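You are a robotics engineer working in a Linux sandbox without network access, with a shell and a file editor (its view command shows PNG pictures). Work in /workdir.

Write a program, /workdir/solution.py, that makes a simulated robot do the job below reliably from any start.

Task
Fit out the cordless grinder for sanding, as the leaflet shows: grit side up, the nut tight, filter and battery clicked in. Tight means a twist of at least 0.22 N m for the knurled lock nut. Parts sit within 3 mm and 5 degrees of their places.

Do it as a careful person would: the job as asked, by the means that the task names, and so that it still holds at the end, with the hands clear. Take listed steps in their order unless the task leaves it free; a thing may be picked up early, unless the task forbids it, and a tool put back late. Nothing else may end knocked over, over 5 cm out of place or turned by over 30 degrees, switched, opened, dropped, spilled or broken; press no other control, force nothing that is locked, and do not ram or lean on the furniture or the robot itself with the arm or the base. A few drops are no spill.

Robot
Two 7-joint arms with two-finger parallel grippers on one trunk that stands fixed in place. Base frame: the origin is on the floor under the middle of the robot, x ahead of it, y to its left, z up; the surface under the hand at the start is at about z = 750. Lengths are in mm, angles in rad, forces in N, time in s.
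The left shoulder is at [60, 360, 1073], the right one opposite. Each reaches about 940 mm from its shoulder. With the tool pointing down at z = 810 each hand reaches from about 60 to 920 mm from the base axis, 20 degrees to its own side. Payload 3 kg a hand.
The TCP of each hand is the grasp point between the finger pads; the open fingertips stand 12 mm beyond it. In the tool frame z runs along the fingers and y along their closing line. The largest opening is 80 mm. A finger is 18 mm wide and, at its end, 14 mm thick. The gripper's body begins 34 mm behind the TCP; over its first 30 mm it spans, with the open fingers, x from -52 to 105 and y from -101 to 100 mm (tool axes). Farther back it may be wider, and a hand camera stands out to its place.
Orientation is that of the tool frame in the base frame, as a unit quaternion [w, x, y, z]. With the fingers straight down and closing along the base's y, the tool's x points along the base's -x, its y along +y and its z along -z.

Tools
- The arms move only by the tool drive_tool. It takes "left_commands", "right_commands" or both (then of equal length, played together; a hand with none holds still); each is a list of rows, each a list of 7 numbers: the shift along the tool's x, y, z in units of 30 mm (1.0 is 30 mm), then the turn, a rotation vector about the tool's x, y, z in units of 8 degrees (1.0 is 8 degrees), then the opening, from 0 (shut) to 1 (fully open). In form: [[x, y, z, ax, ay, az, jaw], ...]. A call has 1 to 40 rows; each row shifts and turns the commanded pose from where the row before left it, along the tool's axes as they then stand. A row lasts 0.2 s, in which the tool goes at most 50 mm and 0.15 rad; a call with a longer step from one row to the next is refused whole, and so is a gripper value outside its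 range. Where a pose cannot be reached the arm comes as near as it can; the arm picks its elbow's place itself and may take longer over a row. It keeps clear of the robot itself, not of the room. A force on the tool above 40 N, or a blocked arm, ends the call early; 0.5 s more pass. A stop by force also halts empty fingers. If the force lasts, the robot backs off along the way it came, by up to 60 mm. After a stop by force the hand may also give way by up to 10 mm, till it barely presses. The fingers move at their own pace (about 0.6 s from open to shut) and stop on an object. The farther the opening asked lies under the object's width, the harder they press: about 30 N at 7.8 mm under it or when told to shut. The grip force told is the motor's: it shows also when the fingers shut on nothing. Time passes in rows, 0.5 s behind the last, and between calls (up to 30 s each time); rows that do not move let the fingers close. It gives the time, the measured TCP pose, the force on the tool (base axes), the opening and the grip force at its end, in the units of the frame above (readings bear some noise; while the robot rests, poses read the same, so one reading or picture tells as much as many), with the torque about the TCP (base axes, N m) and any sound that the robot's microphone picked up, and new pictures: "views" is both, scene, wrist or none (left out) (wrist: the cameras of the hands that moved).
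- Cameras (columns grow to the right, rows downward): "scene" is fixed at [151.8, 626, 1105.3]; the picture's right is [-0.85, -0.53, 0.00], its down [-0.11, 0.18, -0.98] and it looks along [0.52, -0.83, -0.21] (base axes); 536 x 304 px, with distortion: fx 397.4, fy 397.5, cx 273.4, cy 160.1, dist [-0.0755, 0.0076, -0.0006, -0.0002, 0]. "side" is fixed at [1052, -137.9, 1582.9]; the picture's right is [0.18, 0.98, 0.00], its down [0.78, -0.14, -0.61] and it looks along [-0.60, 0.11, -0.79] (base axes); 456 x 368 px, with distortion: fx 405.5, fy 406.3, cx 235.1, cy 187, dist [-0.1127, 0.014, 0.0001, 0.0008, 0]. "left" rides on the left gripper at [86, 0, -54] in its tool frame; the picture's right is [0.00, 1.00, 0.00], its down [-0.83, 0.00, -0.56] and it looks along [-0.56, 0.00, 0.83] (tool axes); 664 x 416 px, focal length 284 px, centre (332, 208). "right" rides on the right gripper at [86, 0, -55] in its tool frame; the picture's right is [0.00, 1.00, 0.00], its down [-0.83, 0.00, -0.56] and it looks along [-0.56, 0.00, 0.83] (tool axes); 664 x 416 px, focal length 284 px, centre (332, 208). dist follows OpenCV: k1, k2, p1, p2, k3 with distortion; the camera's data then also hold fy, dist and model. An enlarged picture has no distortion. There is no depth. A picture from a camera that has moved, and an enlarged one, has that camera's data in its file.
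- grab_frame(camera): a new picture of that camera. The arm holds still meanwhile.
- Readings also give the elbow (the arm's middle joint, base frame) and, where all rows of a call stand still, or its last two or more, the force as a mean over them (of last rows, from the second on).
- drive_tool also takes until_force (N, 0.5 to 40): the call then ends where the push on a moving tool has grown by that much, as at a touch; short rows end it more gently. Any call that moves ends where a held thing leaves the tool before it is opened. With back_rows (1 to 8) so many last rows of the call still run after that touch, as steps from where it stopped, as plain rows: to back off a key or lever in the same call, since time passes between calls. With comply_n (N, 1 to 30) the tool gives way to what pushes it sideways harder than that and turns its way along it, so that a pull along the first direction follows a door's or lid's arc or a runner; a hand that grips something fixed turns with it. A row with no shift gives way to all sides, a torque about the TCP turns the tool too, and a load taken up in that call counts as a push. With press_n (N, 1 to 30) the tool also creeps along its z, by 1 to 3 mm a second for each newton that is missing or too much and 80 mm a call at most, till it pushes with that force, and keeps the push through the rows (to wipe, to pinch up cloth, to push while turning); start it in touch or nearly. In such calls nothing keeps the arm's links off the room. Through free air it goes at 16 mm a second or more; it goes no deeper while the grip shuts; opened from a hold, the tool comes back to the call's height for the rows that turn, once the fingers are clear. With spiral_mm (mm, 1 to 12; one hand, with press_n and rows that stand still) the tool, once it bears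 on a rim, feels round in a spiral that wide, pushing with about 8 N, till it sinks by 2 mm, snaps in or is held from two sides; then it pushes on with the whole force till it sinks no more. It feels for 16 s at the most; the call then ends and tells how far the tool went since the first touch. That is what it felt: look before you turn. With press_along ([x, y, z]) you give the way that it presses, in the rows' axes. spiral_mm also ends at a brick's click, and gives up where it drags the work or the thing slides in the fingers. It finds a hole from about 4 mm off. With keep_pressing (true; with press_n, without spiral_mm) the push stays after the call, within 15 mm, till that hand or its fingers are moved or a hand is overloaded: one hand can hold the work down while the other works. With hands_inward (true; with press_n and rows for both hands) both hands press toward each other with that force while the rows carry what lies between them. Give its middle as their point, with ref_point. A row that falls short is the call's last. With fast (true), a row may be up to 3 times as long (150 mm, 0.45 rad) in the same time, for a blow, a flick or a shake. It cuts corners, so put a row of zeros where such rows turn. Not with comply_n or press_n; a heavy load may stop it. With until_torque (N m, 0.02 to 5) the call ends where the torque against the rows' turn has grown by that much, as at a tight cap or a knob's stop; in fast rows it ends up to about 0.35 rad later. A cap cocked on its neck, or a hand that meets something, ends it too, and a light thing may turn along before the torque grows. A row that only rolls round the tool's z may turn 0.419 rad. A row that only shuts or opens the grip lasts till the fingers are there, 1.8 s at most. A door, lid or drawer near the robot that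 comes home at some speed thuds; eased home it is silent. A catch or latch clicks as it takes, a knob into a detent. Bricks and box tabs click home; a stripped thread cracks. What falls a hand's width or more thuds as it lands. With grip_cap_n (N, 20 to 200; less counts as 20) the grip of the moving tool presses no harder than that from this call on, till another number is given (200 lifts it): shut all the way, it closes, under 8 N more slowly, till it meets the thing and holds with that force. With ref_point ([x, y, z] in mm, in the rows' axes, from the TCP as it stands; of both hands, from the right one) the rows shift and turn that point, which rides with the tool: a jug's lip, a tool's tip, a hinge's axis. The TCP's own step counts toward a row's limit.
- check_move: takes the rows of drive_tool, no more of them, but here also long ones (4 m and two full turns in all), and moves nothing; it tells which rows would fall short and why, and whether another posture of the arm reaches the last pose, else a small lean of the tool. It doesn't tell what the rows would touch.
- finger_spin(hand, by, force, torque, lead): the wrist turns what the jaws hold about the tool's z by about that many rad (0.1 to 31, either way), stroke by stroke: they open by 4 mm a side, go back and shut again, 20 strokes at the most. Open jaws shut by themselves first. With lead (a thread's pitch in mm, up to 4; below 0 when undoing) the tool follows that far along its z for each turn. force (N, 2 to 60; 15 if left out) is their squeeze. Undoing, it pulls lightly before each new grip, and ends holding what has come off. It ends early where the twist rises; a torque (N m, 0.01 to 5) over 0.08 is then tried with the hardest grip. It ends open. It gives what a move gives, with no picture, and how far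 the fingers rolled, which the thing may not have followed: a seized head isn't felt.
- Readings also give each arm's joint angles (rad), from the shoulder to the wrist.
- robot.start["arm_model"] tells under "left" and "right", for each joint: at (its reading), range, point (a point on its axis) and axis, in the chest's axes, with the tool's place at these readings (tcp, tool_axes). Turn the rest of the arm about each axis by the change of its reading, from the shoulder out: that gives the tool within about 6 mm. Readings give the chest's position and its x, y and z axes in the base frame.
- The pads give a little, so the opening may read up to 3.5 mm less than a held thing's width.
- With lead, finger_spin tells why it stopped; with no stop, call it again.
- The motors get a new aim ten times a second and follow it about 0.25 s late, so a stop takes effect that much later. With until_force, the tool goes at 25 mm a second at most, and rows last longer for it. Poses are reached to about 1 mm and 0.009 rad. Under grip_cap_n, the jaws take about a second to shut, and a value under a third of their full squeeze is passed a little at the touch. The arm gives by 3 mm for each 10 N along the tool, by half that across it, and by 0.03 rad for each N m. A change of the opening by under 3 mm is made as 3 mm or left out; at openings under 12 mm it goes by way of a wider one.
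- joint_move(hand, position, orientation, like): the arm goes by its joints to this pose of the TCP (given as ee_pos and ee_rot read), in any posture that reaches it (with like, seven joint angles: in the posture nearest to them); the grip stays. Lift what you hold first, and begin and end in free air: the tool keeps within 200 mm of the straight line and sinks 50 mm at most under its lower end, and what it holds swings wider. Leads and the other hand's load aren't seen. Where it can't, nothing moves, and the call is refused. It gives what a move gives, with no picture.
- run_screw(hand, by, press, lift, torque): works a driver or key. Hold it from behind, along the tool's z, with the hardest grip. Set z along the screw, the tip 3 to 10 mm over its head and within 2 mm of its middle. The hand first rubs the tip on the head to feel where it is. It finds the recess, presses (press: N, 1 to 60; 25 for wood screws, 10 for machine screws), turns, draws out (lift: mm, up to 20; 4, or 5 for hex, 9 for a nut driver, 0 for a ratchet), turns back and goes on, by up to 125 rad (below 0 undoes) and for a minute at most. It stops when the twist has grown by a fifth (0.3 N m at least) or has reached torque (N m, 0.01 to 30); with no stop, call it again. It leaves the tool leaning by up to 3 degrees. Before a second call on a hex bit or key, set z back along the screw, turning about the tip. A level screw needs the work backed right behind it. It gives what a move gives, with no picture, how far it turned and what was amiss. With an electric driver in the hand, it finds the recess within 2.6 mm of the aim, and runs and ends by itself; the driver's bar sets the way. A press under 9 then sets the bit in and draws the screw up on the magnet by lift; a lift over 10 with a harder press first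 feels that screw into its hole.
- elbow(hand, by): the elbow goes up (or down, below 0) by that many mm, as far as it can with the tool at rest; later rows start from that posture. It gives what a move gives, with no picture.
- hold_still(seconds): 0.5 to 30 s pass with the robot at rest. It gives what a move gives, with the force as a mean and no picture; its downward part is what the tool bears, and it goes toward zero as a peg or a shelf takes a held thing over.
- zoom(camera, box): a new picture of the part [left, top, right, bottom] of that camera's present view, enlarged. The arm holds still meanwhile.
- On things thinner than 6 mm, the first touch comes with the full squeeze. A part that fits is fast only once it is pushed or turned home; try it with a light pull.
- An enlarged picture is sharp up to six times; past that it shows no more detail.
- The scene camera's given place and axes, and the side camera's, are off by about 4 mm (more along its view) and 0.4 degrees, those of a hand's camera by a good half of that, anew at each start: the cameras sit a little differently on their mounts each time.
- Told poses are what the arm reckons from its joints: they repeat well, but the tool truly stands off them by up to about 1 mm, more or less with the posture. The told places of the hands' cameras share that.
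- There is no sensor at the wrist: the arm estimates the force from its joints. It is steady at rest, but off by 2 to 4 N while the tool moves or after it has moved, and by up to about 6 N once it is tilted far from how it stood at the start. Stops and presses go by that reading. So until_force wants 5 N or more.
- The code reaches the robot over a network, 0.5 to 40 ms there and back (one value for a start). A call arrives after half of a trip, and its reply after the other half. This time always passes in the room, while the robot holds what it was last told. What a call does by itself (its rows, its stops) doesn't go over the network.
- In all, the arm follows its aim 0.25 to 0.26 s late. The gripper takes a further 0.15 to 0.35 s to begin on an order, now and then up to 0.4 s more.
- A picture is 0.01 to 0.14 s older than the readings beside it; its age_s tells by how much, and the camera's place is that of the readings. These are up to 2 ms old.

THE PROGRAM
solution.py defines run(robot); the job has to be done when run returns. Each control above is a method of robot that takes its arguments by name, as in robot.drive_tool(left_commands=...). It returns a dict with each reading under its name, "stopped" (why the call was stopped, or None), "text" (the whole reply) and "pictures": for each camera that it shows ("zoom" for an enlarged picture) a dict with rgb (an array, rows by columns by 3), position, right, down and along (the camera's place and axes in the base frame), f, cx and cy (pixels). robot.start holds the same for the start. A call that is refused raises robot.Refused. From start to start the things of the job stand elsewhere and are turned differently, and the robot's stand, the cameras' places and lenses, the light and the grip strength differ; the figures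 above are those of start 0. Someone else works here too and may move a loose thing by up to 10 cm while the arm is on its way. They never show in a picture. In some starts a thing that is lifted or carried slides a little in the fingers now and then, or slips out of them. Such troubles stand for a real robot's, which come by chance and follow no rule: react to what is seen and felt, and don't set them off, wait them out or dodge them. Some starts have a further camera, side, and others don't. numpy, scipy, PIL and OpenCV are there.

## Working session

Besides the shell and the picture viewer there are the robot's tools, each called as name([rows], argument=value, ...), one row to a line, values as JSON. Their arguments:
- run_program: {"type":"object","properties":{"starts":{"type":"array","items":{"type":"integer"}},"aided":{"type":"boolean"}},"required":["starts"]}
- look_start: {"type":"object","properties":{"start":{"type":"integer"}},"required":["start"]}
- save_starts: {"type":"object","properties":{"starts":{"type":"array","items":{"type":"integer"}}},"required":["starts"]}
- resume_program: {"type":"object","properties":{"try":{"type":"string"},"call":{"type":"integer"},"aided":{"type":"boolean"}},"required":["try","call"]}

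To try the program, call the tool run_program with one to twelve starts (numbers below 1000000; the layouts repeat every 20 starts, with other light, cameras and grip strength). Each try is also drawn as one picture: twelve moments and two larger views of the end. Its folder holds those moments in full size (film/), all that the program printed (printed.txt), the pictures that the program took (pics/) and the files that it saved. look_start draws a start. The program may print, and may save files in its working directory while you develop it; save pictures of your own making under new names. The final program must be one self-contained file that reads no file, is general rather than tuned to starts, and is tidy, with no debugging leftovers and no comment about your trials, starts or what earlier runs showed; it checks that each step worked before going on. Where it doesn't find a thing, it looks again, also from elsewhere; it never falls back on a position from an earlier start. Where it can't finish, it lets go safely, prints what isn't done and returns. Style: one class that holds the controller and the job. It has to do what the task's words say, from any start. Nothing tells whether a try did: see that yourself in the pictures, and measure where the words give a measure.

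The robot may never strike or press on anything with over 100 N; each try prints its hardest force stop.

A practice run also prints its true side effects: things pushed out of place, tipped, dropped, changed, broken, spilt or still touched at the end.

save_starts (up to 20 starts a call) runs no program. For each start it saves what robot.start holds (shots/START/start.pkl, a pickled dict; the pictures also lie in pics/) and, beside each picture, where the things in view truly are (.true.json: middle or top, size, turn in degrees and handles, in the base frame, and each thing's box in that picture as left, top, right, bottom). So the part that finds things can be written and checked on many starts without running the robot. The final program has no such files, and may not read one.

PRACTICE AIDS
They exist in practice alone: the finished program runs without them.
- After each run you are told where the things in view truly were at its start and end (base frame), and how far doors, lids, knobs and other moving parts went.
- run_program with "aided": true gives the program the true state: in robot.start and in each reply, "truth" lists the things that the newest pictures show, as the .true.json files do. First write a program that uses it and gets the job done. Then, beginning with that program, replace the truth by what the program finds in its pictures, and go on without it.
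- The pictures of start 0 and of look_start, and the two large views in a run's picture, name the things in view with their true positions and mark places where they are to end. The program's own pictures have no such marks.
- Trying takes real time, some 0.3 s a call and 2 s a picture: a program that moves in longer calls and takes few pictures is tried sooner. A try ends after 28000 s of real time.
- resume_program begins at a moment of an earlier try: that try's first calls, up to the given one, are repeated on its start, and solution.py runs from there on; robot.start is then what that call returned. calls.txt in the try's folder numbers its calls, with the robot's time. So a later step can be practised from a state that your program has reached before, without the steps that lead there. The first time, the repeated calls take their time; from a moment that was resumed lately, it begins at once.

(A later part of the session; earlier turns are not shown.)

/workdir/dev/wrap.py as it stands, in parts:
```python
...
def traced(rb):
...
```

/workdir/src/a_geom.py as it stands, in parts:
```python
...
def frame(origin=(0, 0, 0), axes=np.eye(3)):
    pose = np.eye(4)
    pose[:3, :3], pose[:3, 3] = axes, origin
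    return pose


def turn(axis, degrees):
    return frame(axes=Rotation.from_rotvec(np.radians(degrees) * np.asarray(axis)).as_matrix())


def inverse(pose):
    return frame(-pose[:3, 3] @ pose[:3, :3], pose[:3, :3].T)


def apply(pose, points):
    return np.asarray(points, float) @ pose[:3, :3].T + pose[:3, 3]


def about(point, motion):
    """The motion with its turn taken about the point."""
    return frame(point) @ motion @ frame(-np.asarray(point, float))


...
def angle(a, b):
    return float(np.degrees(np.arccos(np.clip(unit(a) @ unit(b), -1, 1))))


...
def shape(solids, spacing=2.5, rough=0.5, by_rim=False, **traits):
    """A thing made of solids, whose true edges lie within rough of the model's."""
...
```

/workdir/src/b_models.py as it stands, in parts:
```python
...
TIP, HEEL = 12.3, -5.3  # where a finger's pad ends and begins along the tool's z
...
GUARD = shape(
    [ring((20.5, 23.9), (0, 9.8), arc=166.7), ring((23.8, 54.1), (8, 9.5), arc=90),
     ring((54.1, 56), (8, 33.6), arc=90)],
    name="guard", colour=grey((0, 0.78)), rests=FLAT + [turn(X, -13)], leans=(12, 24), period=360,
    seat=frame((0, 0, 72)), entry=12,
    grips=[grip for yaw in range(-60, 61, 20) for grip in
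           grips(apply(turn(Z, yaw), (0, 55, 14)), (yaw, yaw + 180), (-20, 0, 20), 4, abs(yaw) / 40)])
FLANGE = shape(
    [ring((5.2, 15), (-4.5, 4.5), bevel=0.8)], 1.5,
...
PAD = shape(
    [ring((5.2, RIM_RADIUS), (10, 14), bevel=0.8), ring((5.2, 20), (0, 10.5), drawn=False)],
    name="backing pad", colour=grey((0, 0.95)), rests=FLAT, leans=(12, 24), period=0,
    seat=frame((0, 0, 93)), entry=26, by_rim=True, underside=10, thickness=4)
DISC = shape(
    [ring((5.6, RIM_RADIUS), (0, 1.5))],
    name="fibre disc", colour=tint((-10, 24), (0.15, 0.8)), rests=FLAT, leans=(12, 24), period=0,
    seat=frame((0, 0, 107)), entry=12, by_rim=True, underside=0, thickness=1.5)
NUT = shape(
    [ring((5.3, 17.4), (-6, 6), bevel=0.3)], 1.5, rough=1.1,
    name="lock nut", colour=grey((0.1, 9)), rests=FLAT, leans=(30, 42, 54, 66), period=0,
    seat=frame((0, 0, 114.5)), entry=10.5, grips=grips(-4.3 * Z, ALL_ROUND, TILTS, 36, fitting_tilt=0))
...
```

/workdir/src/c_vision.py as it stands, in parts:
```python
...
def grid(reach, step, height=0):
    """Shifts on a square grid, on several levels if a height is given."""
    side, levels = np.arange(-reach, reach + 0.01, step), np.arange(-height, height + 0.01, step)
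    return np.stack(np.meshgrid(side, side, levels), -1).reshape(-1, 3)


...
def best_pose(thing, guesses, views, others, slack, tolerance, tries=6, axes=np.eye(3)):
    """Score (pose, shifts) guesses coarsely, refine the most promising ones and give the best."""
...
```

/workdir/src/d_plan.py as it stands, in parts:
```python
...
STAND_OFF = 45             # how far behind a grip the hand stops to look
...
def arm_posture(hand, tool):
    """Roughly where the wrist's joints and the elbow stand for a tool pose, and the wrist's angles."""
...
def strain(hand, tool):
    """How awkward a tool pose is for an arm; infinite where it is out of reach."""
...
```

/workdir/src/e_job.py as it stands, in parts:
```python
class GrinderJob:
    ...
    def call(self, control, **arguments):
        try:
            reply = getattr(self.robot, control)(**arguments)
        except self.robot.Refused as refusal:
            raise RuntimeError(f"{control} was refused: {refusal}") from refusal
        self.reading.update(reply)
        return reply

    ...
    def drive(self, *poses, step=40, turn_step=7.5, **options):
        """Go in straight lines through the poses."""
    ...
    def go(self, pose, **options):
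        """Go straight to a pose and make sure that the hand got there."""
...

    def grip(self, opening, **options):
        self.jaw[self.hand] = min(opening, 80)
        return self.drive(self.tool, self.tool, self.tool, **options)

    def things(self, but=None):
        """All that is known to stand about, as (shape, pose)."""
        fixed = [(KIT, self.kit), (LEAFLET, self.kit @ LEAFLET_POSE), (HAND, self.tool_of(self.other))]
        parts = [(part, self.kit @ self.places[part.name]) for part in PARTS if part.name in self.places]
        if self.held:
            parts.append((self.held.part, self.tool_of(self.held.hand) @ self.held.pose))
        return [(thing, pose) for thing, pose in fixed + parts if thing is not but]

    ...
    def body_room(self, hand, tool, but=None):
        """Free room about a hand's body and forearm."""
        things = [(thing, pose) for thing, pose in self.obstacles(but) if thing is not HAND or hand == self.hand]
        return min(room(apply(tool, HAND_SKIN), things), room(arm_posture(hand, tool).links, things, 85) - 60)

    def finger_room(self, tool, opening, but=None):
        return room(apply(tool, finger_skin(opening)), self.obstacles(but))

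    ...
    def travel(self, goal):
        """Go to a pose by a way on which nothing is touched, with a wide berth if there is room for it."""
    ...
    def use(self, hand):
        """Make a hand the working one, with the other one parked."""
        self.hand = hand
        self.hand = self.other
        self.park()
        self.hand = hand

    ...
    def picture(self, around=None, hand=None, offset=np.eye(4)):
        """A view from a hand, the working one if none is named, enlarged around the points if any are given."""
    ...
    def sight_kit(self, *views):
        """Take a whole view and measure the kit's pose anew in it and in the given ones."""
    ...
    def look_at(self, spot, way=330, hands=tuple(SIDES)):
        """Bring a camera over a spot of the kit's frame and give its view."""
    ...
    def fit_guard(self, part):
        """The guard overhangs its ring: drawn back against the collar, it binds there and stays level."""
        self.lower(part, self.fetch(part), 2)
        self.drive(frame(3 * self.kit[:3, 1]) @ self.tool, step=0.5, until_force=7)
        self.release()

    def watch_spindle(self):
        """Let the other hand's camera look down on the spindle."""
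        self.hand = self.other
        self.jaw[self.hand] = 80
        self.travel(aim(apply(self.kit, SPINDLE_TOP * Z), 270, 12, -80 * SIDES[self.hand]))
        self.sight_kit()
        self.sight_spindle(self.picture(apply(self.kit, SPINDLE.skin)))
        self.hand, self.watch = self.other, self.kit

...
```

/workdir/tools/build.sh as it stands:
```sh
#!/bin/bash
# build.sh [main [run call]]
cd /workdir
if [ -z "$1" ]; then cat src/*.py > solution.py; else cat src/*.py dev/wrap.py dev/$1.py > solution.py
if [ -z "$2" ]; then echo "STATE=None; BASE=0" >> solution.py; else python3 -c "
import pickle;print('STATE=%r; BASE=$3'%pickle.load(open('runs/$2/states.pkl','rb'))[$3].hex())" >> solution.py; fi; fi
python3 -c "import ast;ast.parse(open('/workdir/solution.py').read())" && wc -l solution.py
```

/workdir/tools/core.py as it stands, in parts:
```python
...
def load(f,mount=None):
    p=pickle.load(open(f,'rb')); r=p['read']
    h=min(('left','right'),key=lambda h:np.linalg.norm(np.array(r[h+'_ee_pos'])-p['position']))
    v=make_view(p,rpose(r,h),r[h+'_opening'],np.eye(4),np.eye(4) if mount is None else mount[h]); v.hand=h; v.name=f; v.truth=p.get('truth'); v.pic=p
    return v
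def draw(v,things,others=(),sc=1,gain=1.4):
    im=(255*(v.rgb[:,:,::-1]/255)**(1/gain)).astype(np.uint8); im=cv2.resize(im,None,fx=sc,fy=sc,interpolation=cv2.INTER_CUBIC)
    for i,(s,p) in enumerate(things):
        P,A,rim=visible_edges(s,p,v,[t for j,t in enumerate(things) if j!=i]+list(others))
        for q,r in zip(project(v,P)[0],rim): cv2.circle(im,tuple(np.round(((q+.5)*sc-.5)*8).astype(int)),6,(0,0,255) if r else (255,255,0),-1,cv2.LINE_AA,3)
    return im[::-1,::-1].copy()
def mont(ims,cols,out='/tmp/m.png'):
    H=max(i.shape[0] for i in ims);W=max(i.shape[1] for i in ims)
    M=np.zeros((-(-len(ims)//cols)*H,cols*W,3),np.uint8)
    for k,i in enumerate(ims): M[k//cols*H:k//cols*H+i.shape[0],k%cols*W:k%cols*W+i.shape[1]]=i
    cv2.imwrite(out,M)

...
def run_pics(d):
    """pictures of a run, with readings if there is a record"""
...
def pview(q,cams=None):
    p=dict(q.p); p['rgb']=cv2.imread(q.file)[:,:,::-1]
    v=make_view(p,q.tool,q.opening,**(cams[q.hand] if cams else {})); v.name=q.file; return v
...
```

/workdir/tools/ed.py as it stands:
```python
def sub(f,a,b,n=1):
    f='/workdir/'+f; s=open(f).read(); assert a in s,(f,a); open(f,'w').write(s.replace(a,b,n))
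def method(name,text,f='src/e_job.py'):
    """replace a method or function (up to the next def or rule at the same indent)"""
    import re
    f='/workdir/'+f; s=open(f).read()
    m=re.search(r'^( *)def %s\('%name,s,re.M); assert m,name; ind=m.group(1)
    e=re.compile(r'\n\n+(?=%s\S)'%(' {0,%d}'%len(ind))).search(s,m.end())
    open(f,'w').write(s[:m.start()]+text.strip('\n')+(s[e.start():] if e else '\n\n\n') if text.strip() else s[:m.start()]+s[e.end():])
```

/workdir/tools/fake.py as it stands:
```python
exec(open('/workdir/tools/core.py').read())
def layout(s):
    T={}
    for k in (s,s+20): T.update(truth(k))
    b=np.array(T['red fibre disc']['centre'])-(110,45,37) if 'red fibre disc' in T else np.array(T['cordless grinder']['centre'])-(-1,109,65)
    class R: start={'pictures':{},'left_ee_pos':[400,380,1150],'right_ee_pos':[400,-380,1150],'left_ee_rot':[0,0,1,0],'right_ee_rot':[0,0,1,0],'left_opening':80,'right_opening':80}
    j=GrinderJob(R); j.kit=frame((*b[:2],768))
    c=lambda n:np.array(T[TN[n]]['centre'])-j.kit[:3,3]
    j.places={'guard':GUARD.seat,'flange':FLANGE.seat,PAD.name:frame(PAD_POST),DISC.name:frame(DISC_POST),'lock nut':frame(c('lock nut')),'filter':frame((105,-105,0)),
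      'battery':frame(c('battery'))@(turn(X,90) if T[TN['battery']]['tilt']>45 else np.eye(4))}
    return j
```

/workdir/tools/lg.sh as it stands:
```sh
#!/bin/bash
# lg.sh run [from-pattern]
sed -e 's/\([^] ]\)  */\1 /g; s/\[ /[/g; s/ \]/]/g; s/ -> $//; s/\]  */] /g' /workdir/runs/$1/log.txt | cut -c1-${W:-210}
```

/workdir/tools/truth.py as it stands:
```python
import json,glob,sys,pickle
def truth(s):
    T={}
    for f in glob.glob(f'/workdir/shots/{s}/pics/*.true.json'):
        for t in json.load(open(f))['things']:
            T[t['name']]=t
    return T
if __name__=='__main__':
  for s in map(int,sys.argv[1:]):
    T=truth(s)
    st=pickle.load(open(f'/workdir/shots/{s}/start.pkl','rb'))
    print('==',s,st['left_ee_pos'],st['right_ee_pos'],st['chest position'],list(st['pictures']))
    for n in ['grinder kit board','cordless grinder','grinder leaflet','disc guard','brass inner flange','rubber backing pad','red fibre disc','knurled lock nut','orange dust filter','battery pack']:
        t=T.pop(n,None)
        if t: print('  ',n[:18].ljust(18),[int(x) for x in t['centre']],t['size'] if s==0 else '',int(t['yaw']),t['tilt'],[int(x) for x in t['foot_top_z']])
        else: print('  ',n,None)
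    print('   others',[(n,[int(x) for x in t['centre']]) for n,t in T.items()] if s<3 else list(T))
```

View /tmp/m.png

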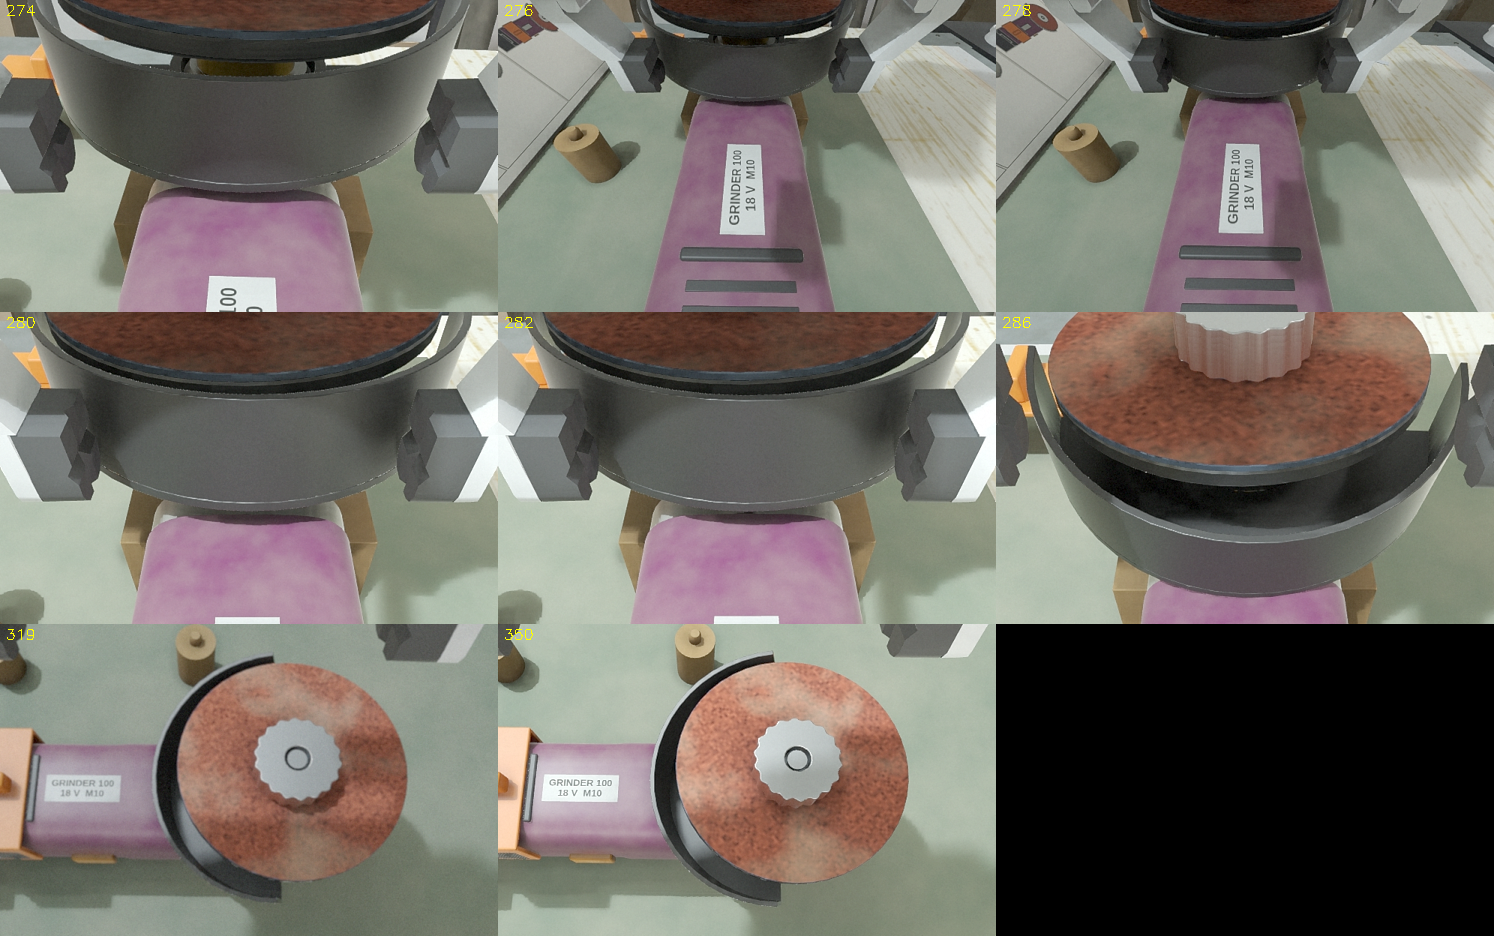

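```bash
cd /workdir && W=260 tools/lg.sh 021_start13 | tail -32; cat runs/021_start13/printed.txt | cut -c1-600; python3 - <<'E'
import pickle
s=pickle.load(open('shots/0/start.pkl','rb'))
for j in s['arm_model']['right']['joints'] if 'joints' in s['arm_model']['right'] else s['arm_model']['right'].items(): print(j)
E
tail -22 runs/021_start13/calls.txt | cut -c1-150
```

```text
[232] release -> (4s)
[233] * right [-1.6 -161.6 17.9] F [0. -1.6 -1.9] o 48.8 
[234] plan_fitting lock nut -> {hand=right grip={pose=<[-0. -0. 8.] [-46.6 173.9 0.]> width=36 cost=0.00 fits=True} target=<[0. 0. 114.5] [0. 0. 0.]>}
[234] take lock nut {hand=right grip={pose=<[-0. -0. 8.] [-46.6 173.9 0.]> width=36 cost=0.00 fits=True} target=<[0. 0. 114.5] [0. 0. 0.]>} -> (12s)
[234] travel <[604.5 -240.1 827.6] [-46.5 173.8 -0.]> -> 2 calls j [0.8 0.5 -0.6 2.2 0.5 0.6 -0.6] e [241. -231. 1312.]
[236] * right [0. -160. 58.8] F [-0.1 -2.2 -3.1] o 79.8 
[236] sight_kit -> moved [0.48 0.76 0.18] kit <[605.7 -80. 768.6] [0. -0. -0.1]> s0.87 n96
[237] sight lock nut <[-0.3 -159.3 6.3] [0.1 -0.1 0.]> -> <[-1. -159.6 6.2] [0.4 0.4 0.]> m0.90 n146
[239] * right [-0.2 -159.6 58.5] F [0.4 -1.1 -2.9] o 49.8 
[240] * right {'until_force': 9} [-0.5 -159.6 14.8] F [0.1 -1.2 -0.5] o 49.8 
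[241] * right [-0.6 -159.8 14.7] F [0.2 -0.4 0.] o 35.0 
[242] sight_held -> in hand <[0.2 -0.3 8.4] [-46.8 173.4 1.3]> at <[-1. -159.7 30.8] [-0.3 0.2 0.]> m0.89
[243] lower lock nut <[0. 0. 114.5] [0. 0. 0.]> 9.50 -> (20s)
[243] travel <[605.7 -79.8 920.] [46.7 -173.5 -1.3]> -> 5 calls j [1. 0.5 -0.6 2. 0.4 0.8 -0.3] e [203. -213. 1327.] (7s)
[248] sight_held -> in hand <[0.3 -0.2 8.5] [-46.8 173.5 1.5]> at <[0.2 -0.5 143.5] [-0.4 0.2 0.]> m0.92
[249] sight_kit view -> moved [-0.54 -0.01 -0.42] kit <[605.1 -80.2 768.1] [-0.1 0. -0.1]> s0.78 n470
[250] line_up <[0. 0. 114.5] [0. 0. 0.]> 14.50 -> (5s)
[251] sight_held -> in hand <[0.4 -0.2 8.8] [-46.8 173.5 1.4]> at <[-0.5 0.3 128.5] [-0.4 0.1 0.1]> m0.86
[252] sight_kit view -> moved [0.09 -0.66 -0.31] kit <[605.2 -80.8 767.8] [-0. 0. -0.]> s0.78 n397
[254] sight_held -> in hand <[0.5 -0.2 8.6] [-46.9 173.6 1.3]> at <[0. 0.1 129.6] [0.3 0.1 0.1]> m0.89
[255] sight_kit view -> moved [0.03 0.16 0.33] kit <[605.2 -80.6 768.2] [-0. 0. -0.]> s0.78 n397
[258] * right {'until_force': 7} [0.1 0.4 132.5] F [-0.3 0.7 -1.4] o 34.8 stopped in row 4 (right hand): TOUCH
[258] sight_held -> in hand <[0.6 0. 8.7] [46.7 -173.2 -1.5]> at <[-0.6 0.2 123.8] [-0.1 0.7 -0.4]> m0.90
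[259] height_over <[0. 0. 114.5] [0. 0. 0.]> -> 9.35
[260] * finger_spin {'hand': 'right', 'by': 31, 'force': 20, 'torque': 0.3, 'lead': 1.5} [-0.2 0.9 128.8] F [0.3 -2.1 -0.4] o 53.6 {'fingers rolled': 18.151, 'strokes': 7} 
[261] * finger_spin {'hand': 'right', 'by': 31, 'force': 20, 'torque': 0.3, 'lead': 1.5} [-1.2 2.3 124.7] F [0.5 -1. -1.2] o 53.6 {'fingers rolled': 15.533, 'strokes': 6} 
[262] * finger_spin {'hand': 'right', 'by': 31, 'force': 20, 'torque': 0.3, 'lead': 1.5} [-1.2 1.1 124.7] F [0.5 -0.2 -1.1] o 53.6 {'fingers rolled': 3.648, 'strokes': 4} the twist at the wrist rose to the torque asked for
[262] release
[263] * right [-1.2 1.1 124.7] F [0.6 -0.2 -1.1] o 67.6 
[264] sight_kit -> moved [-0.75 0.65 -0.05] kit <[604.7 -80.1 768.1] [-0.1 -0.1 -0.2]> s0.81 n447
[265] sight lock nut <[0. 0. 114.5] [0. 0. 0.]> [1,1,4,2] -> <[-0.3 -0.3 115.2] [0.3 0.4 0.]> m0.90 n143
[266] real 531 s, in calls 515
0.568, 0.008]
right_force: [0.3, -2.1, -0.4]
right_mean force: [0.38, -2.14, -0.76]
right_torque: [0.2, -0.09, 0.01]
right_opening: 53.6
right_grasp_force: 0.0
right_joint angles: [1.166, 0.541, -0.735, 1.969, 0.51, 0.806, 2.075]
right_elbow: [196.0, -184.1, 1311.9]
chest position: [0.0, -0.2, 1073.1]
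chest axes: [[1.0, 0.0, 0.0], [0.0, 1.0, 0.0], [0.0, 0.0, 1.0]]
fingers rolled: 18.151
strokes: 7 897.0
 0.635, 0.009]
right_force: [0.5, -1.0, -1.2]
right_mean force: [1.18, -1.3, -1.74]
right_torque: [0.18, -0.01, 0.06]
right_opening: 53.6
right_grasp_force: 0.1
right_joint angles: [0.876, 0.45, -0.414, 1.991, 0.262, 0.73, 2.072]
right_elbow: [217.0, -223.2, 1325.2]
chest position: [0.0, -0.2, 1073.1]
chest axes: [[1.0, 0.0, 0.0], [0.0, 1.0, 0.0], [0.0, 0.0, 1.0]]
fingers rolled: 15.533
strokes: 6 892.9
: [0.52, -0.19, -1.17]
right_torque: [0.05, 0.04, 0.03]
right_opening: 53.6
right_grasp_force: 0.0
right_joint angles: [0.26, 0.422, 0.223, 1.998, -0.138, 0.712, -0.946]
right_elbow: [250.9, -289.9, 1328.1]
chest position: [0.0, -0.2, 1073.1]
chest axes: [[1.0, 0.0, 0.0], [0.0, 1.0, 0.0], [0.0, 0.0, 1.0]]
fingers rolled: 3.648
strokes: 4
stopped: the twist at the wrist rose to the torque asked for 892.9
('at', [0.12392, -0.32899, 0.14434, 2.41222, 0.05358, 1.05575, 0.2344])
('range', [[-2.86234, 2.86234], [-1.72788, 1.72788], [-2.86234, 2.86234], [0.10472, 3.03687], [-2.86234, 2.86234], [-0.57596, 3.12414], [-3.64774, 2.07694]])
('point', [[60.0, -360.0, 0.0], [60.0, -360.0, 0.0], [-41.3, -372.6, 299.1], [33.9, -351.3, 325.4], [397.4, -260.0, 208.0], [397.4, -260.0, 208.0], [483.0, -239.5, 101.0]])
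('axis', [[0.0, 0.0, 1.0], [-0.1237, 0.9923, 0.0], [-0.3206, -0.0399, 0.9464], [-0.2575, 0.9652, -0.0465], [0.8465, 0.2021, -0.4926], [-0.2321, 0.9727, 0.0002], [0.0, 0.0002, -1.0]])
('slides', [False, False, False, False, False, False, False])
('tcp', [483.0, -239.5, 1.0])
('tool_axes', [[-1.0, 0.0002, 0.0], [0.0002, 1.0, 0.0002], [0.0, 0.0002, -1.0]])
245 290.5 s drive_tool
246 291.8 s drive_tool
247 293.3 s drive_tool
248 294.0 s drive_tool
249 294.0 s zoom
250 294.1 s grab_frame
251 295.2 s drive_tool
252 295.2 s zoom
253 295.2 s grab_frame
254 296.1 s drive_tool
255 296.1 s zoom
256 296.2 s grab_frame
257 297.1 s drive_tool
258 298.3 s drive_tool
259 298.3 s zoom
260 363.6 s finger_spin
261 427.1 s finger_spin
262 462.6 s finger_spin
263 463.9 s drive_tool
264 465.2 s drive_tool
265 465.2 s grab_frame
266 465.3 s zoom
```

```bash
cd /workdir && cat > tools/tr.py <<'E'
# tr.py run name : truth of a thing along a run
exec(open('/workdir/tools/core.py').read())
for d in sys.argv[2:]:
    d='/workdir/runs/'+d; st,log=pickle.load(open(d+'/rec.pkl','rb')); base=min(pickle.load(open(d+'/states.pkl','rb'))); last=None
    for c,(n,k,r) in enumerate(log):
        if isinstance(r,str): continue
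        for t in r.get('truth') or []:
            if sys.argv[1] in t['name']:
                s=(t['centre'],t.get('yaw'),t.get('tilt'))
                if s!=last: print(d[-11:],c+1+base,r.get('clock'),*s); last=s
E
python3 tools/tr.py guard 013_start13 016_start13 018_start13 020_start13 021_start13 022_start13; python3 tools/tr.py cordless 021_start13 022_start13;  python3 tools/tr.py nut 021_start13 | tail -5
```

```text
013_start13 1 1.6 [710.0, 247.0, 785.0] -90.0 0
013_start13 42 48.8 [710.0, 247.0, 809.0] -90.0 0
013_start13 45 51.9 [710.0, 247.0, 957.0] -90.0 0
013_start13 46 53.8 [659.0, 92.0, 956.0] -90.0 0
013_start13 47 55.7 [606.0, -62.0, 956.0] -90.0 0
013_start13 48 56.8 [606.0, -63.0, 887.0] -90.0 0
013_start13 51 57.9 [605.0, -62.0, 873.0] -90.0 0
013_start13 52 None [605.0, -62.0, 874.0] -90.0 0
013_start13 53 None [605.0, -62.0, 873.0] -90.0 0
013_start13 54 58.9 [606.0, -63.0, 871.0] -90.0 0
013_start13 55 61.0 [605.0, -62.0, 857.0] -90.0 0
013_start13 58 64.5 [605.0, -62.0, 857.0] -90.0 1
016_start13 113 None [605.0, -62.0, 857.0] -90.0 1
018_start13 170 None [605.0, -62.0, 857.0] -90.0 1
020_start13 179 None [605.0, -62.0, 857.0] -90.0 1
021_start13 210 None [605.0, -62.0, 857.0] -90.0 1
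021_start13 260 363.6 [605.0, -61.0, 857.0] -90.0 3
021_start13 261 427.1 [604.0, -61.0, 857.0] -90.0 4
021_start13 262 462.6 [604.0, -60.0, 858.0] -90.0 6
022_start13 267 None [604.0, -60.0, 858.0] -90.0 6
022_start13 277 478.0 [604.0, -62.0, 857.0] -90.0 3
022_start13 279 479.4 [604.0, -63.0, 857.0] -91.0 1
022_start13 281 481.2 [604.0, -62.0, 857.0] -91.0 0
022_start13 283 482.8 [604.0, -60.0, 858.0] -91.0 8
022_start13 284 483.9 [603.0, -59.0, 858.0] -91.0 13
022_start13 340 552.7 [603.0, -59.0, 858.0] -91.0 14
021_start13 210 None [604.0, 30.0, 832.0] -90.0 0
021_start13 261 427.1 [603.0, 30.0, 832.0] -90.0 0
022_start13 267 None [603.0, 30.0, 832.0] -90.0 0
021_start13 257 297.1 [606.0, -80.0, 896.0] -70.0 1
021_start13 258 298.3 [605.0, -79.0, 891.0] -71.0 0
021_start13 260 363.6 [605.0, -79.0, 887.0] -36.0 0
021_start13 261 427.1 [604.0, -79.0, 883.0] 154.0 0
021_start13 262 462.6 [604.0, -79.0, 882.0] -78.0 0
```

```bash
cd /workdir && cat > /tmp/t.py <<'E'
exec(open('/workdir/tools/fake.py').read())
for s in (0,2,3,5,9,10,11):
    j=layout(s); j.places.update({p.name:p.seat for p in (PAD,DISC,NUT)}); j.hand='right'
    for p in (0,3,5):
        G=frame((0,-6,82.5))@turn(X,p)@frame(axes=np.column_stack([Z,X,Y]))@frame(-TIP*Z)
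        o=[]
        for T in (j.kit@G,j.kit@frame(6*Z)@G,j.kit@frame((0,-45,6))@G):
            o+=[round(strain('right',T),1),round(j.body_room('right',T),1),round(j.finger_room(T,60),1)]
        a=arm_posture('right',j.kit@G)
        print(s,j.kit[:2,3],p,*o,'span %.0f roll %.0f bend %.0f'%(a.span,a.roll,a.bend))
E
python3 /tmp/t.py
```

```text
0 [ 605. -180.] 0 0.2 4.2 3.0 0.2 2.4 4.5 0.2 19.8 11.4 span 520 roll 34 bend 93
0 [ 605. -180.] 3 0.2 5.3 2.9 0.2 4.0 5.4 0.2 16.5 11.8 span 524 roll 34 bend 96
0 [ 605. -180.] 5 0.2 4.3 2.9 0.2 5.4 5.5 0.2 14.3 12.0 span 527 roll 33 bend 97
2 [605. -30.] 0 0.2 4.2 3.0 0.2 2.4 4.5 0.2 19.8 11.4 span 528 roll 35 bend 83
2 [605. -30.] 3 0.2 5.3 2.9 0.2 4.0 5.4 0.2 16.5 11.8 span 531 roll 34 bend 86
2 [605. -30.] 5 0.2 4.3 2.9 0.2 5.4 5.5 0.2 14.3 12.0 span 534 roll 33 bend 88
3 [655.  20.] 0 0.2 4.2 3.0 0.2 2.4 4.5 0.2 19.8 11.4 span 581 roll 41 bend 79
3 [655.  20.] 3 0.2 5.3 2.9 0.2 4.0 5.4 0.2 16.5 11.8 span 584 roll 40 bend 82
3 [655.  20.] 5 0.2 4.3 2.9 0.2 5.4 5.5 0.2 14.3 12.0 span 586 roll 39 bend 84
5 [655. -80.] 0 0.2 4.2 3.0 0.2 2.4 4.5 0.2 19.8 11.4 span 563 roll 39 bend 86
5 [655. -80.] 3 0.2 5.3 2.9 0.2 4.0 5.4 0.2 16.5 11.8 span 567 roll 39 bend 89
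5 [655. -80.] 5 0.2 4.3 2.9 0.2 5.4 5.5 0.2 14.3 12.0 span 570 roll 38 bend 91
9 [605. -80.] 0 0.2 4.2 3.0 0.2 2.4 4.5 0.2 19.8 11.4 span 521 roll 34 bend 86
9 [605. -80.] 3 0.2 5.3 2.9 0.2 4.0 5.4 0.2 16.5 11.8 span 524 roll 33 bend 89
9 [605. -80.] 5 0.2 4.3 2.9 0.2 5.4 5.5 0.2 14.3 12.0 span 527 roll 33 bend 91
10 [ 655. -130.] 0 0.2 4.2 3.0 0.2 2.4 4.5 0.2 19.8 11.4 span 561 roll 39 bend 90
10 [ 655. -130.] 3 0.2 5.3 2.9 0.2 4.0 5.4 0.2 16.5 11.8 span 565 roll 39 bend 92
10 [ 655. -130.] 5 0.2 4.3 2.9 0.2 5.4 5.5 0.2 14.3 12.0 span 567 roll 38 bend 94
11 [ 605. -130.] 0 0.2 4.2 3.0 0.2 2.4 4.5 0.2 19.8 11.4 span 518 roll 34 bend 90
11 [ 605. -130.] 3 0.2 5.3 2.9 0.2 4.0 5.4 0.2 16.5 11.8 span 522 roll 33 bend 92
11 [ 605. -130.] 5 0.2 4.3 2.9 0.2 5.4 5.5 0.2 14.3 12.0 span 525 roll 33 bend 94
```

```bash
cd /workdir && python3 - <<'E'
exec(open('tools/ed.py').read())
sub('src/b_models.py','''FLANGE = shape(''','''GUARD_PIVOT = np.array([0, 24, 72])  # the rear edge of the seated guard's ring, about which it may tip
RING_GRIP = frame((0, -6, 82.5)) @ turn(X, 4) @ frame(axes=np.column_stack([Z, X, Y])) @ frame(-TIP * Z)
FLANGE = shape(''')
sub('src/e_job.py','''    def watch_spindle(self):''','''    def sight_guard(self):
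        """Measure the seated guard, which may have tipped backward."""
        guesses = [(self.kit @ about(GUARD_PIVOT, turn(X, -tilt)) @ GUARD.seat, grid(2, 1)) for tilt in range(0, 15, 2)]
        views = [self.picture(apply(self.kit @ GUARD.seat, GUARD.skin))]
        found = best_pose(GUARD, guesses, views, self.things(but=GUARD), (1, 1, 0.7, 2, 1, 2), 1.5, tries=4)
        self.places[GUARD.name] = inverse(self.kit) @ found.pose
        return found

    def level_guard(self):
        """Grip the tipped guard's ring from the front, press it down and bind it against the collar again."""
        self.use("right")
        self.jaw[self.hand] = 60
        raised = frame((self.places[GUARD.name] - GUARD.seat)[2, 3] * Z) @ RING_GRIP
        self.travel(self.kit @ frame(-STAND_OFF * Y) @ raised)
        self.sight_kit()
        self.go(self.kit @ frame(-15 * Y) @ raised, step=8)
        self.go(self.kit @ raised, step=4, until_force=9)
        self.grip(44)
        self.drive(self.kit @ frame(-2 * Z) @ RING_GRIP, step=1, until_force=7)
        self.drive(frame(2 * self.kit[:3, 1]) @ self.tool, step=0.5, until_force=6)
        self.grip(60)
        self.go(self.kit @ frame((0, -STAND_OFF, 3)) @ RING_GRIP, step=8)

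    def watch_spindle(self):''')
E
cat > dev/m_g.py <<'E'
def main(rb):
    j=traced(rb)
    j.sight_guard(); j.level_guard(); j.picture()
    j.look_at((0,20,90),250); j.sight_guard()
    j.call('hold_still',seconds=20); j.sight_guard()
E
tools/build.sh m_g 022_start13 350
```

```text
1411 solution.py
```

resume_program(try="022_start13", call=350, aided=true)

```text
start 13: the program ran to its end; ended at 614 s after 24 calls; force stops 0; side effects: none; picture: runs/023_start13/film.png
truly, at the start (base frame, mm): disc guard middle [710.0, 247.0, 785.0], turned -90.0 degrees; brass inner flange middle [438.0, -175.0, 754.0], turned 7.0 degrees; rubber backing pad middle [715.0, 100.0, 803.0], turned -90.0 degrees; red fibre disc middle [715.0, -35.0, 805.0], turned -90.0 degrees; knurled lock nut middle [620.0, -162.0, 774.0], turned -69.0 degrees; orange dust filter middle [710.0, -185.0, 792.0], turned -90.0 degrees; battery pack middle [565.0, 247.0, 806.0], turned -90.0 degrees; used sanding disc middle [535.0, 505.0, 851.0], turned -90.0 degrees; grinder pad middle [535.0, 505.0, 844.0], turned to 0.0 degrees (shut 0.0, open 360.0); cordless grinder middle [604.0, 29.0, 833.0], turned -90.0 degrees; angle grinder middle [656.0, 505.0, 786.0], turned 180.0 degrees; flat file middle [605.0, 425.0, 752.0], turned 3.0 degrees; grinder switch middle [633.0, 539.0, 780.0], slid to 0.0 (shut 0.0, open 11.0); cut-off glue bottle middle [575.0, 655.0, 885.0], turned -90.0 degrees; laminate chip middle [720.0, -300.0, 751.0], turned 50.0 degrees; grinder kit board middle [720.0, 15.0, 785.0], turned -90.0 degrees
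truly, at the end (base frame, mm): disc guard middle [602.0, -58.0, 858.0], turned -89.0 degrees; brass inner flange middle [605.0, -78.0, 856.0], turned -7.0 degrees; rubber backing pad middle [605.0, -78.0, 868.0], turned 0.0 degrees; red fibre disc middle [605.0, -78.0, 876.0], turned 37.0 degrees; knurled lock nut middle [604.0, -78.0, 882.0], turned -78.0 degrees; orange dust filter middle [604.0, 72.0, 831.0], turned -90.0 degrees; battery pack middle [605.0, 147.0, 822.0], turned -91.0 degrees; cordless grinder middle [603.0, 31.0, 832.0], turned -90.0 degrees; grinder kit board middle [719.0, 15.0, 785.0], turned -90.0 degrees; grinder leaflet middle [865.0, 15.0, 901.0], turned -90.0 degrees; glue spreader middle [575.0, 655.0, 1021.0], turned -65.0 degrees; used sanding disc middle [535.0, 505.0, 851.0], turned -90.0 degrees; grinder pad middle [535.0, 505.0, 844.0], turned to 0.0 degrees (shut 0.0, open 360.0); laminate chip middle [720.0, -300.0, 751.0], turned 50.0 degrees; cut-off glue bottle middle [575.0, 655.0, 885.0], turned -90.0 degrees
truly, parts that move: grinder pad turns from 0 (shut) to 360 (open) degrees: 0 at the start, 0 to 0 on the way, 0 at the end; grinder switch slides from 0 (shut) to 11 (open) mm: 0 at the start, 0 to 0 on the way, 0 at the end
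```

```bash
cd /workdir && tools/lg.sh 023_start13; python3 tools/tr.py guard 023_start13; python3 tools/tr.py cordless 023_start13; cat > tools/show.py <<'E'
# show.py run scale cols calls...
exec(open('/workdir/tools/core.py').read())
d='/workdir/runs/'+sys.argv[1]; P=run_pics(d); cs=[int(c) for c in sys.argv[4:]] or [q.call for q in P]
ims=[]
for q in P:
    if q.call in cs:
        im=draw(pview(q),[],sc=float(sys.argv[2])); cv2.putText(im,str(q.call)+q.hand[0],(5,15),0,.5,(0,255,255)); ims.append(im)
mont(ims,int(sys.argv[3]))
E
python3 tools/show.py 023_start13 0.7 3
```

```text
[350] sight_guard -> {pose=<[603.3 -79.4 845.9] [-13.3 -2.2 -0.8]> support=0.92 count=236 merit=0.92}
[351] level_guard -> (30s)
[351] travel <[400. 380. 1150.] [0. 180. 0.]> -> 2 calls j [0.3 -0.7 -0.3 2.5 -0.2 1.3 0.1] e [-79. 432. 1360.]
[353] * left [-204.8 459.5 381.4] F [0.7 -1.1 0.6] o 80.0 
[353] travel <[603.9 -143.1 855.5] [-66.5 -66.3 -71.3]> -> 2 calls j [0.1 0.8 -0.1 2. 1.7 1.7 0.4] e [340. -335. 1239.]
[355] * right [0.8 -65.3 86.8] F [2.6 -3.2 -4.8] o 60.0 
[355] sight_kit -> moved [-0.74 0.01 -0.36] kit <[603.4 -79.8 767.9] [0. 0. -0.2]> s0.83 n370
[358] * right {'until_force': 9} [-0.5 -18.2 86.5] F [2.4 -3.9 -4.] o 60.0 
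[359] * right [-0.3 -19.6 85.8] F [4. -6.7 -9.3] o 44.8 
[360] * right {'until_force': 7} [0.1 -17.7 84.9] F [3.3 -5. -3.9] o 44.6 stopped in row 5 (right hand): TOUCH
[361] * right {'until_force': 6} [-0.2 -17.5 85.2] F [5.8 -1.3 -3.9] o 44.8 stopped in row 2 (right hand): TOUCH
[362] * right [-0.1 -18. 84.5] F [1.9 -0.9 -5.1] o 60.0 
[364] look_at [0,20,90] 250 -> view (8s)
[364] travel <[601.5 -59.8 1019.6] [-0. -161. -0.]> -> 5 calls j [0.6 0.5 -0.2 1.5 0.2 1.5 0.4] e [242. -253. 1322.] (7s)
[370] * right [-1.9 19.2 251.8] F [0.5 -1.7 -1.8] o 80.0 
[370] sight_kit -> moved [0.17 0.78 0.] kit <[603.7 -79.3 768.] [-0. -0. -0.3]> s0.77 n513
[371] sight_guard -> {pose=<[602.7 -79.2 843.1] [-7.9 -0.2 0.1]> support=0.78 count=227 merit=0.78}
[373] * hold_still {'seconds': 20} [-2. 18.5 251.7] F [0.5 -1.7 -1.9] o 80.0 
[373] sight_guard -> {pose=<[602.4 -79.6 844.] [-9.4 0.6 -0.1]> support=0.78 count=225 merit=0.78}
[374] real 54 s, in calls 50
023_start13 351 None [603.0, -59.0, 858.0] -91.0 14
023_start13 359 578.2 [603.0, -58.0, 858.0] -86.0 14
023_start13 360 579.7 [602.0, -57.0, 858.0] -86.0 14
023_start13 361 580.6 [604.0, -56.0, 859.0] -88.0 15
023_start13 362 581.7 [602.0, -58.0, 858.0] -89.0 14
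023_start13 351 None [603.0, 30.0, 832.0] -90.0 0
023_start13 361 580.6 [603.0, 31.0, 832.0] -90.0 0
```

View /tmp/m.png

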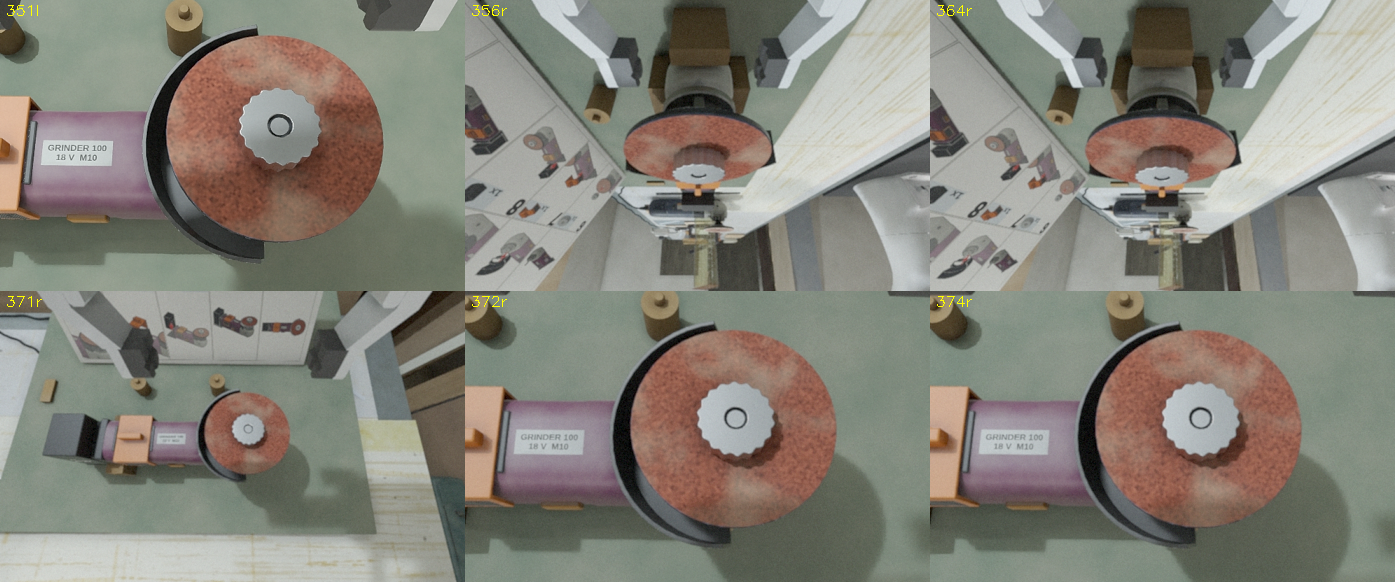

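```bash
cd /workdir && python3 - <<'E'
exec(open('tools/ed.py').read())
sub('src/b_models.py','frame((0, -6, 82.5)) @ turn(X, 4)','frame((0, -1, 83)) @ turn(X, 6)')
method('level_guard','''
    def level_guard(self):
        """Grip the tipped guard's ring from the front, draw it down and bind it against the collar again."""
        self.use("right")
        self.jaw[self.hand] = 60
        raised = frame(angle(self.places[GUARD.name][:3, 2], Z) * np.array([0, 0.2, 0.3])) @ RING_GRIP
        self.travel(self.kit @ frame(-STAND_OFF * Y) @ raised)
        self.sight_kit()
        self.go(self.kit @ frame(-15 * Y) @ raised, step=8)
        self.drive(self.kit @ raised, step=3, until_force=7)
        self.grip(0)
        for shift in ((0, -2, 3), (0, -2, -3), (0, 2, -2)):
            self.drive(self.kit @ frame(shift) @ RING_GRIP, step=0.7, until_force=8); self.picture()
        self.grip(60)
        self.go(self.kit @ frame((0, -STAND_OFF, 3)) @ RING_GRIP, step=8)
''')
E
tools/build.sh m_g 022_start13 350
```

```text
1411 solution.py
```

resume_program(try="022_start13", call=350, aided=true)

```text
start 13: the program ran to its end; ended at 594 s after 19 calls; force stops 0; side effects: none; picture: runs/024_start13/film.png
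truly, at the start (base frame, mm): disc guard middle [710.0, 247.0, 785.0], turned -90.0 degrees; brass inner flange middle [438.0, -175.0, 754.0], turned 7.0 degrees; rubber backing pad middle [715.0, 100.0, 803.0], turned -90.0 degrees; red fibre disc middle [715.0, -35.0, 805.0], turned -90.0 degrees; knurled lock nut middle [620.0, -162.0, 774.0], turned -69.0 degrees; orange dust filter middle [710.0, -185.0, 792.0], turned -90.0 degrees; battery pack middle [565.0, 247.0, 806.0], turned -90.0 degrees; used sanding disc middle [535.0, 505.0, 851.0], turned -90.0 degrees; grinder pad middle [535.0, 505.0, 844.0], turned to 0.0 degrees (shut 0.0, open 360.0); cordless grinder middle [604.0, 29.0, 833.0], turned -90.0 degrees; angle grinder middle [656.0, 505.0, 786.0], turned 180.0 degrees; flat file middle [605.0, 425.0, 752.0], turned 3.0 degrees; grinder switch middle [633.0, 539.0, 780.0], slid to 0.0 (shut 0.0, open 11.0); cut-off glue bottle middle [575.0, 655.0, 885.0], turned -90.0 degrees; laminate chip middle [720.0, -300.0, 751.0], turned 50.0 degrees; grinder kit board middle [720.0, 15.0, 785.0], turned -90.0 degrees
truly, at the end (base frame, mm): disc guard middle [605.0, -58.0, 858.0], turned -90.0 degrees; rubber backing pad middle [605.0, -79.0, 868.0], turned 1.0 degrees; red fibre disc middle [605.0, -79.0, 876.0], turned 37.0 degrees; knurled lock nut middle [604.0, -79.0, 882.0], turned -78.0 degrees; orange dust filter middle [605.0, 71.0, 831.0], turned -90.0 degrees; battery pack middle [605.0, 146.0, 822.0], turned -90.0 degrees; cordless grinder middle [603.0, 30.0, 832.0], turned -90.0 degrees; grinder kit board middle [719.0, 14.0, 785.0], turned -90.0 degrees; laminate chip middle [720.0, -300.0, 751.0], turned 50.0 degrees; grinder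 leaflet middle [865.0, 14.0, 901.0], turned -90.0 degrees; used sanding disc middle [535.0, 505.0, 851.0], turned -90.0 degrees; glue spreader middle [575.0, 655.0, 1021.0], turned -65.0 degrees; grinder pad middle [535.0, 505.0, 844.0], turned to 0.0 degrees (shut 0.0, open 360.0); cut-off glue bottle middle [575.0, 655.0, 885.0], turned -90.0 degrees
truly, parts that move: grinder pad turns from 0 (shut) to 360 (open) degrees: 0 at the start, 0 to 0 on the way, 0 at the end; grinder switch slides from 0 (shut) to 11 (open) mm: 0 at the start, 0 to 0 on the way, 0 at the end
 RuntimeError(f"no free way for the {self.hand} hand")
RuntimeError: no free way for the right hand
```

```bash
cd /workdir && tools/lg.sh 024_start13; python3 tools/tr.py guard 024_start13; python3 tools/tr.py cordless 024_start13
```

```text
[350] sight_guard -> {pose=<[603.4 -79.6 845.8] [-13.4 -1.8 -0.9]> support=0.91 count=235 merit=0.91}
[351] level_guard -> (49s)
[351] travel <[400. 380. 1150.] [0. 180. 0.]> -> 2 calls j [0.3 -0.7 -0.3 2.5 -0.2 1.3 0.1] e [-79. 428. 1360.]
[353] * left [-205.4 459.8 380.5] F [0.8 -1.1 0.7] o 80.0 
[353] travel <[604. -135.4 854.1] [-65. -64.8 -72.2]> -> 2 calls j [0.1 0.8 -0.1 1.9 1.7 1.7 0.4] e [343. -334. 1234.] (12s)
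[355] * right [1.1 -56.9 85.8] F [3. -3.9 -4.3] o 60.0 
[355] sight_kit -> moved [-0.4 -0.4 -0.57] kit <[603.7 -80.1 767.8] [0.1 0. -0.3]> s0.83 n322
[358] * right {'until_force': 7} [0.5 -10.2 85.1] F [3.3 -4.3 -6.2] o 60.0 
[359] * right [0.2 -10.2 85.] F [3.2 -3.7 -5.2] o 46.9 
[360] * right {'until_force': 8} [-0. -10.4 84.7] F [3.9 -1.9 -4.7] o 46.9 stopped in row 8 (right hand): TOUCH
[362] * right {'until_force': 8} [0.1 -12.1 81.5] F [1.7 3.8 -0.3] o 46.7 
[364] * right {'until_force': 8} [0.1 -12.1 81.4] F [1.3 1.8 4.7] o 46.7 
[366] * right [0.1 -12. 81.4] F [2.7 -2.4 -3.7] o 59.9 
[369] look_at [0,20,90] 250 !! no free way for the right hand
[369] travel <[601.9 -60.2 1019.5] [-0. -161. -0.]> !! no free way for the right hand
[369] TRACE [('run', 1342), ('main', 1409), ('look_at', 944), ('travel', 866)] RuntimeError: no free way for the right hand
[369] real 53 s, in calls 44
024_start13 351 None [603.0, -59.0, 858.0] -91.0 14
024_start13 360 585.4 [603.0, -59.0, 858.0] -91.0 12
024_start13 362 588.2 [604.0, -61.0, 858.0] -92.0 5
024_start13 366 591.3 [605.0, -58.0, 858.0] -90.0 14
024_start13 351 None [603.0, 30.0, 832.0] -90.0 0
```

```bash
cd /workdir && python3 - <<'E'
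exec(open('tools/ed.py').read())
method('level_guard','''
    def level_guard(self):
        """Grip the tipped guard's ring from the front, draw it down and bind it against the collar again."""
        self.use("right")
        self.jaw[self.hand] = 60
        self.travel(self.kit @ frame((0, -60, 4)) @ RING_GRIP)
        self.sight_kit()
        self.go(self.kit @ frame((0, -15, 4)) @ RING_GRIP, step=8)
        for back in (angle(self.places[GUARD.name][:3, 2], Z) / 6, 0):
            self.drive(self.kit @ frame((0, back, 4)) @ RING_GRIP, step=3, until_force=7)
            self.grip(0)
            self.nudge((0, -0.7 * back, -5), until_force=12); self.picture()
            self.nudge(5 * Y, until_force=9); self.picture()
            self.grip(56); self.picture()
        self.go(self.kit @ frame((0, -60, 4)) @ RING_GRIP, step=8)
''')
sub('src/e_job.py','''    def grip(self, opening''','''    def nudge(self, shift, **options):
        """Shift the hand slowly along the kit's axes."""
        return self.drive(frame(self.kit[:3, :3] @ shift) @ self.tool, step=0.6, **options)

    def grip(self, opening''')
sub('src/e_job.py','self.drive(frame(3 * self.kit[:3, 1]) @ self.tool, step=0.5, until_force=7)','self.nudge(3 * Y, until_force=7)')
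import pickle
st,log=pickle.load(open('runs/024_start13/rec.pkl','rb'))
print([r['stopped'] for n,k,r in log if r['stopped']])
E
tools/build.sh m_g 022_start13 350
```

```text
["stopped in row 8 (right hand): the force on the tool changed by as much as was asked; the commanded pose now lies on the row's line, as far along as the tool got"]
1415 solution.py
```

resume_program(try="022_start13", call=350, aided=true)

```text
start 13: the program ran to its end; ended at 627 s after 35 calls; force stops 0; side effects: none; picture: runs/025_start13/film.png
truly, at the start (base frame, mm): disc guard middle [710.0, 247.0, 785.0], turned -90.0 degrees; brass inner flange middle [438.0, -175.0, 754.0], turned 7.0 degrees; rubber backing pad middle [715.0, 100.0, 803.0], turned -90.0 degrees; red fibre disc middle [715.0, -35.0, 805.0], turned -90.0 degrees; knurled lock nut middle [620.0, -162.0, 774.0], turned -69.0 degrees; orange dust filter middle [710.0, -185.0, 792.0], turned -90.0 degrees; battery pack middle [565.0, 247.0, 806.0], turned -90.0 degrees; used sanding disc middle [535.0, 505.0, 851.0], turned -90.0 degrees; grinder pad middle [535.0, 505.0, 844.0], turned to 0.0 degrees (shut 0.0, open 360.0); cordless grinder middle [604.0, 29.0, 833.0], turned -90.0 degrees; angle grinder middle [656.0, 505.0, 786.0], turned 180.0 degrees; flat file middle [605.0, 425.0, 752.0], turned 3.0 degrees; grinder switch middle [633.0, 539.0, 780.0], slid to 0.0 (shut 0.0, open 11.0); cut-off glue bottle middle [575.0, 655.0, 885.0], turned -90.0 degrees; laminate chip middle [720.0, -300.0, 751.0], turned 50.0 degrees; grinder kit board middle [720.0, 15.0, 785.0], turned -90.0 degrees
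truly, at the end (base frame, mm): disc guard middle [604.0, -61.0, 857.0], turned -90.0 degrees; rubber backing pad middle [605.0, -79.0, 868.0], turned 0.0 degrees; red fibre disc middle [605.0, -79.0, 876.0], turned 37.0 degrees; knurled lock nut middle [604.0, -79.0, 882.0], turned -78.0 degrees; orange dust filter middle [604.0, 71.0, 831.0], turned -90.0 degrees; battery pack middle [605.0, 146.0, 822.0], turned -91.0 degrees; cordless grinder middle [603.0, 30.0, 832.0], turned -90.0 degrees; grinder kit board middle [719.0, 14.0, 785.0], turned -90.0 degrees; grinder leaflet middle [865.0, 14.0, 901.0], turned -90.0 degrees; used sanding disc middle [535.0, 505.0, 851.0], turned -90.0 degrees; grinder pad middle [535.0, 505.0, 844.0], turned to 0.0 degrees (shut 0.0, open 360.0); laminate chip middle [720.0, -300.0, 751.0], turned 50.0 degrees; cut-off glue bottle middle [575.0, 655.0, 885.0], turned -90.0 degrees
truly, parts that move: grinder pad turns from 0 (shut) to 360 (open) degrees: 0 at the start, 0 to 0 on the way, 0 at the end; grinder switch slides from 0 (shut) to 11 (open) mm: 0 at the start, 0 to 0 on the way, 0 at the end
```

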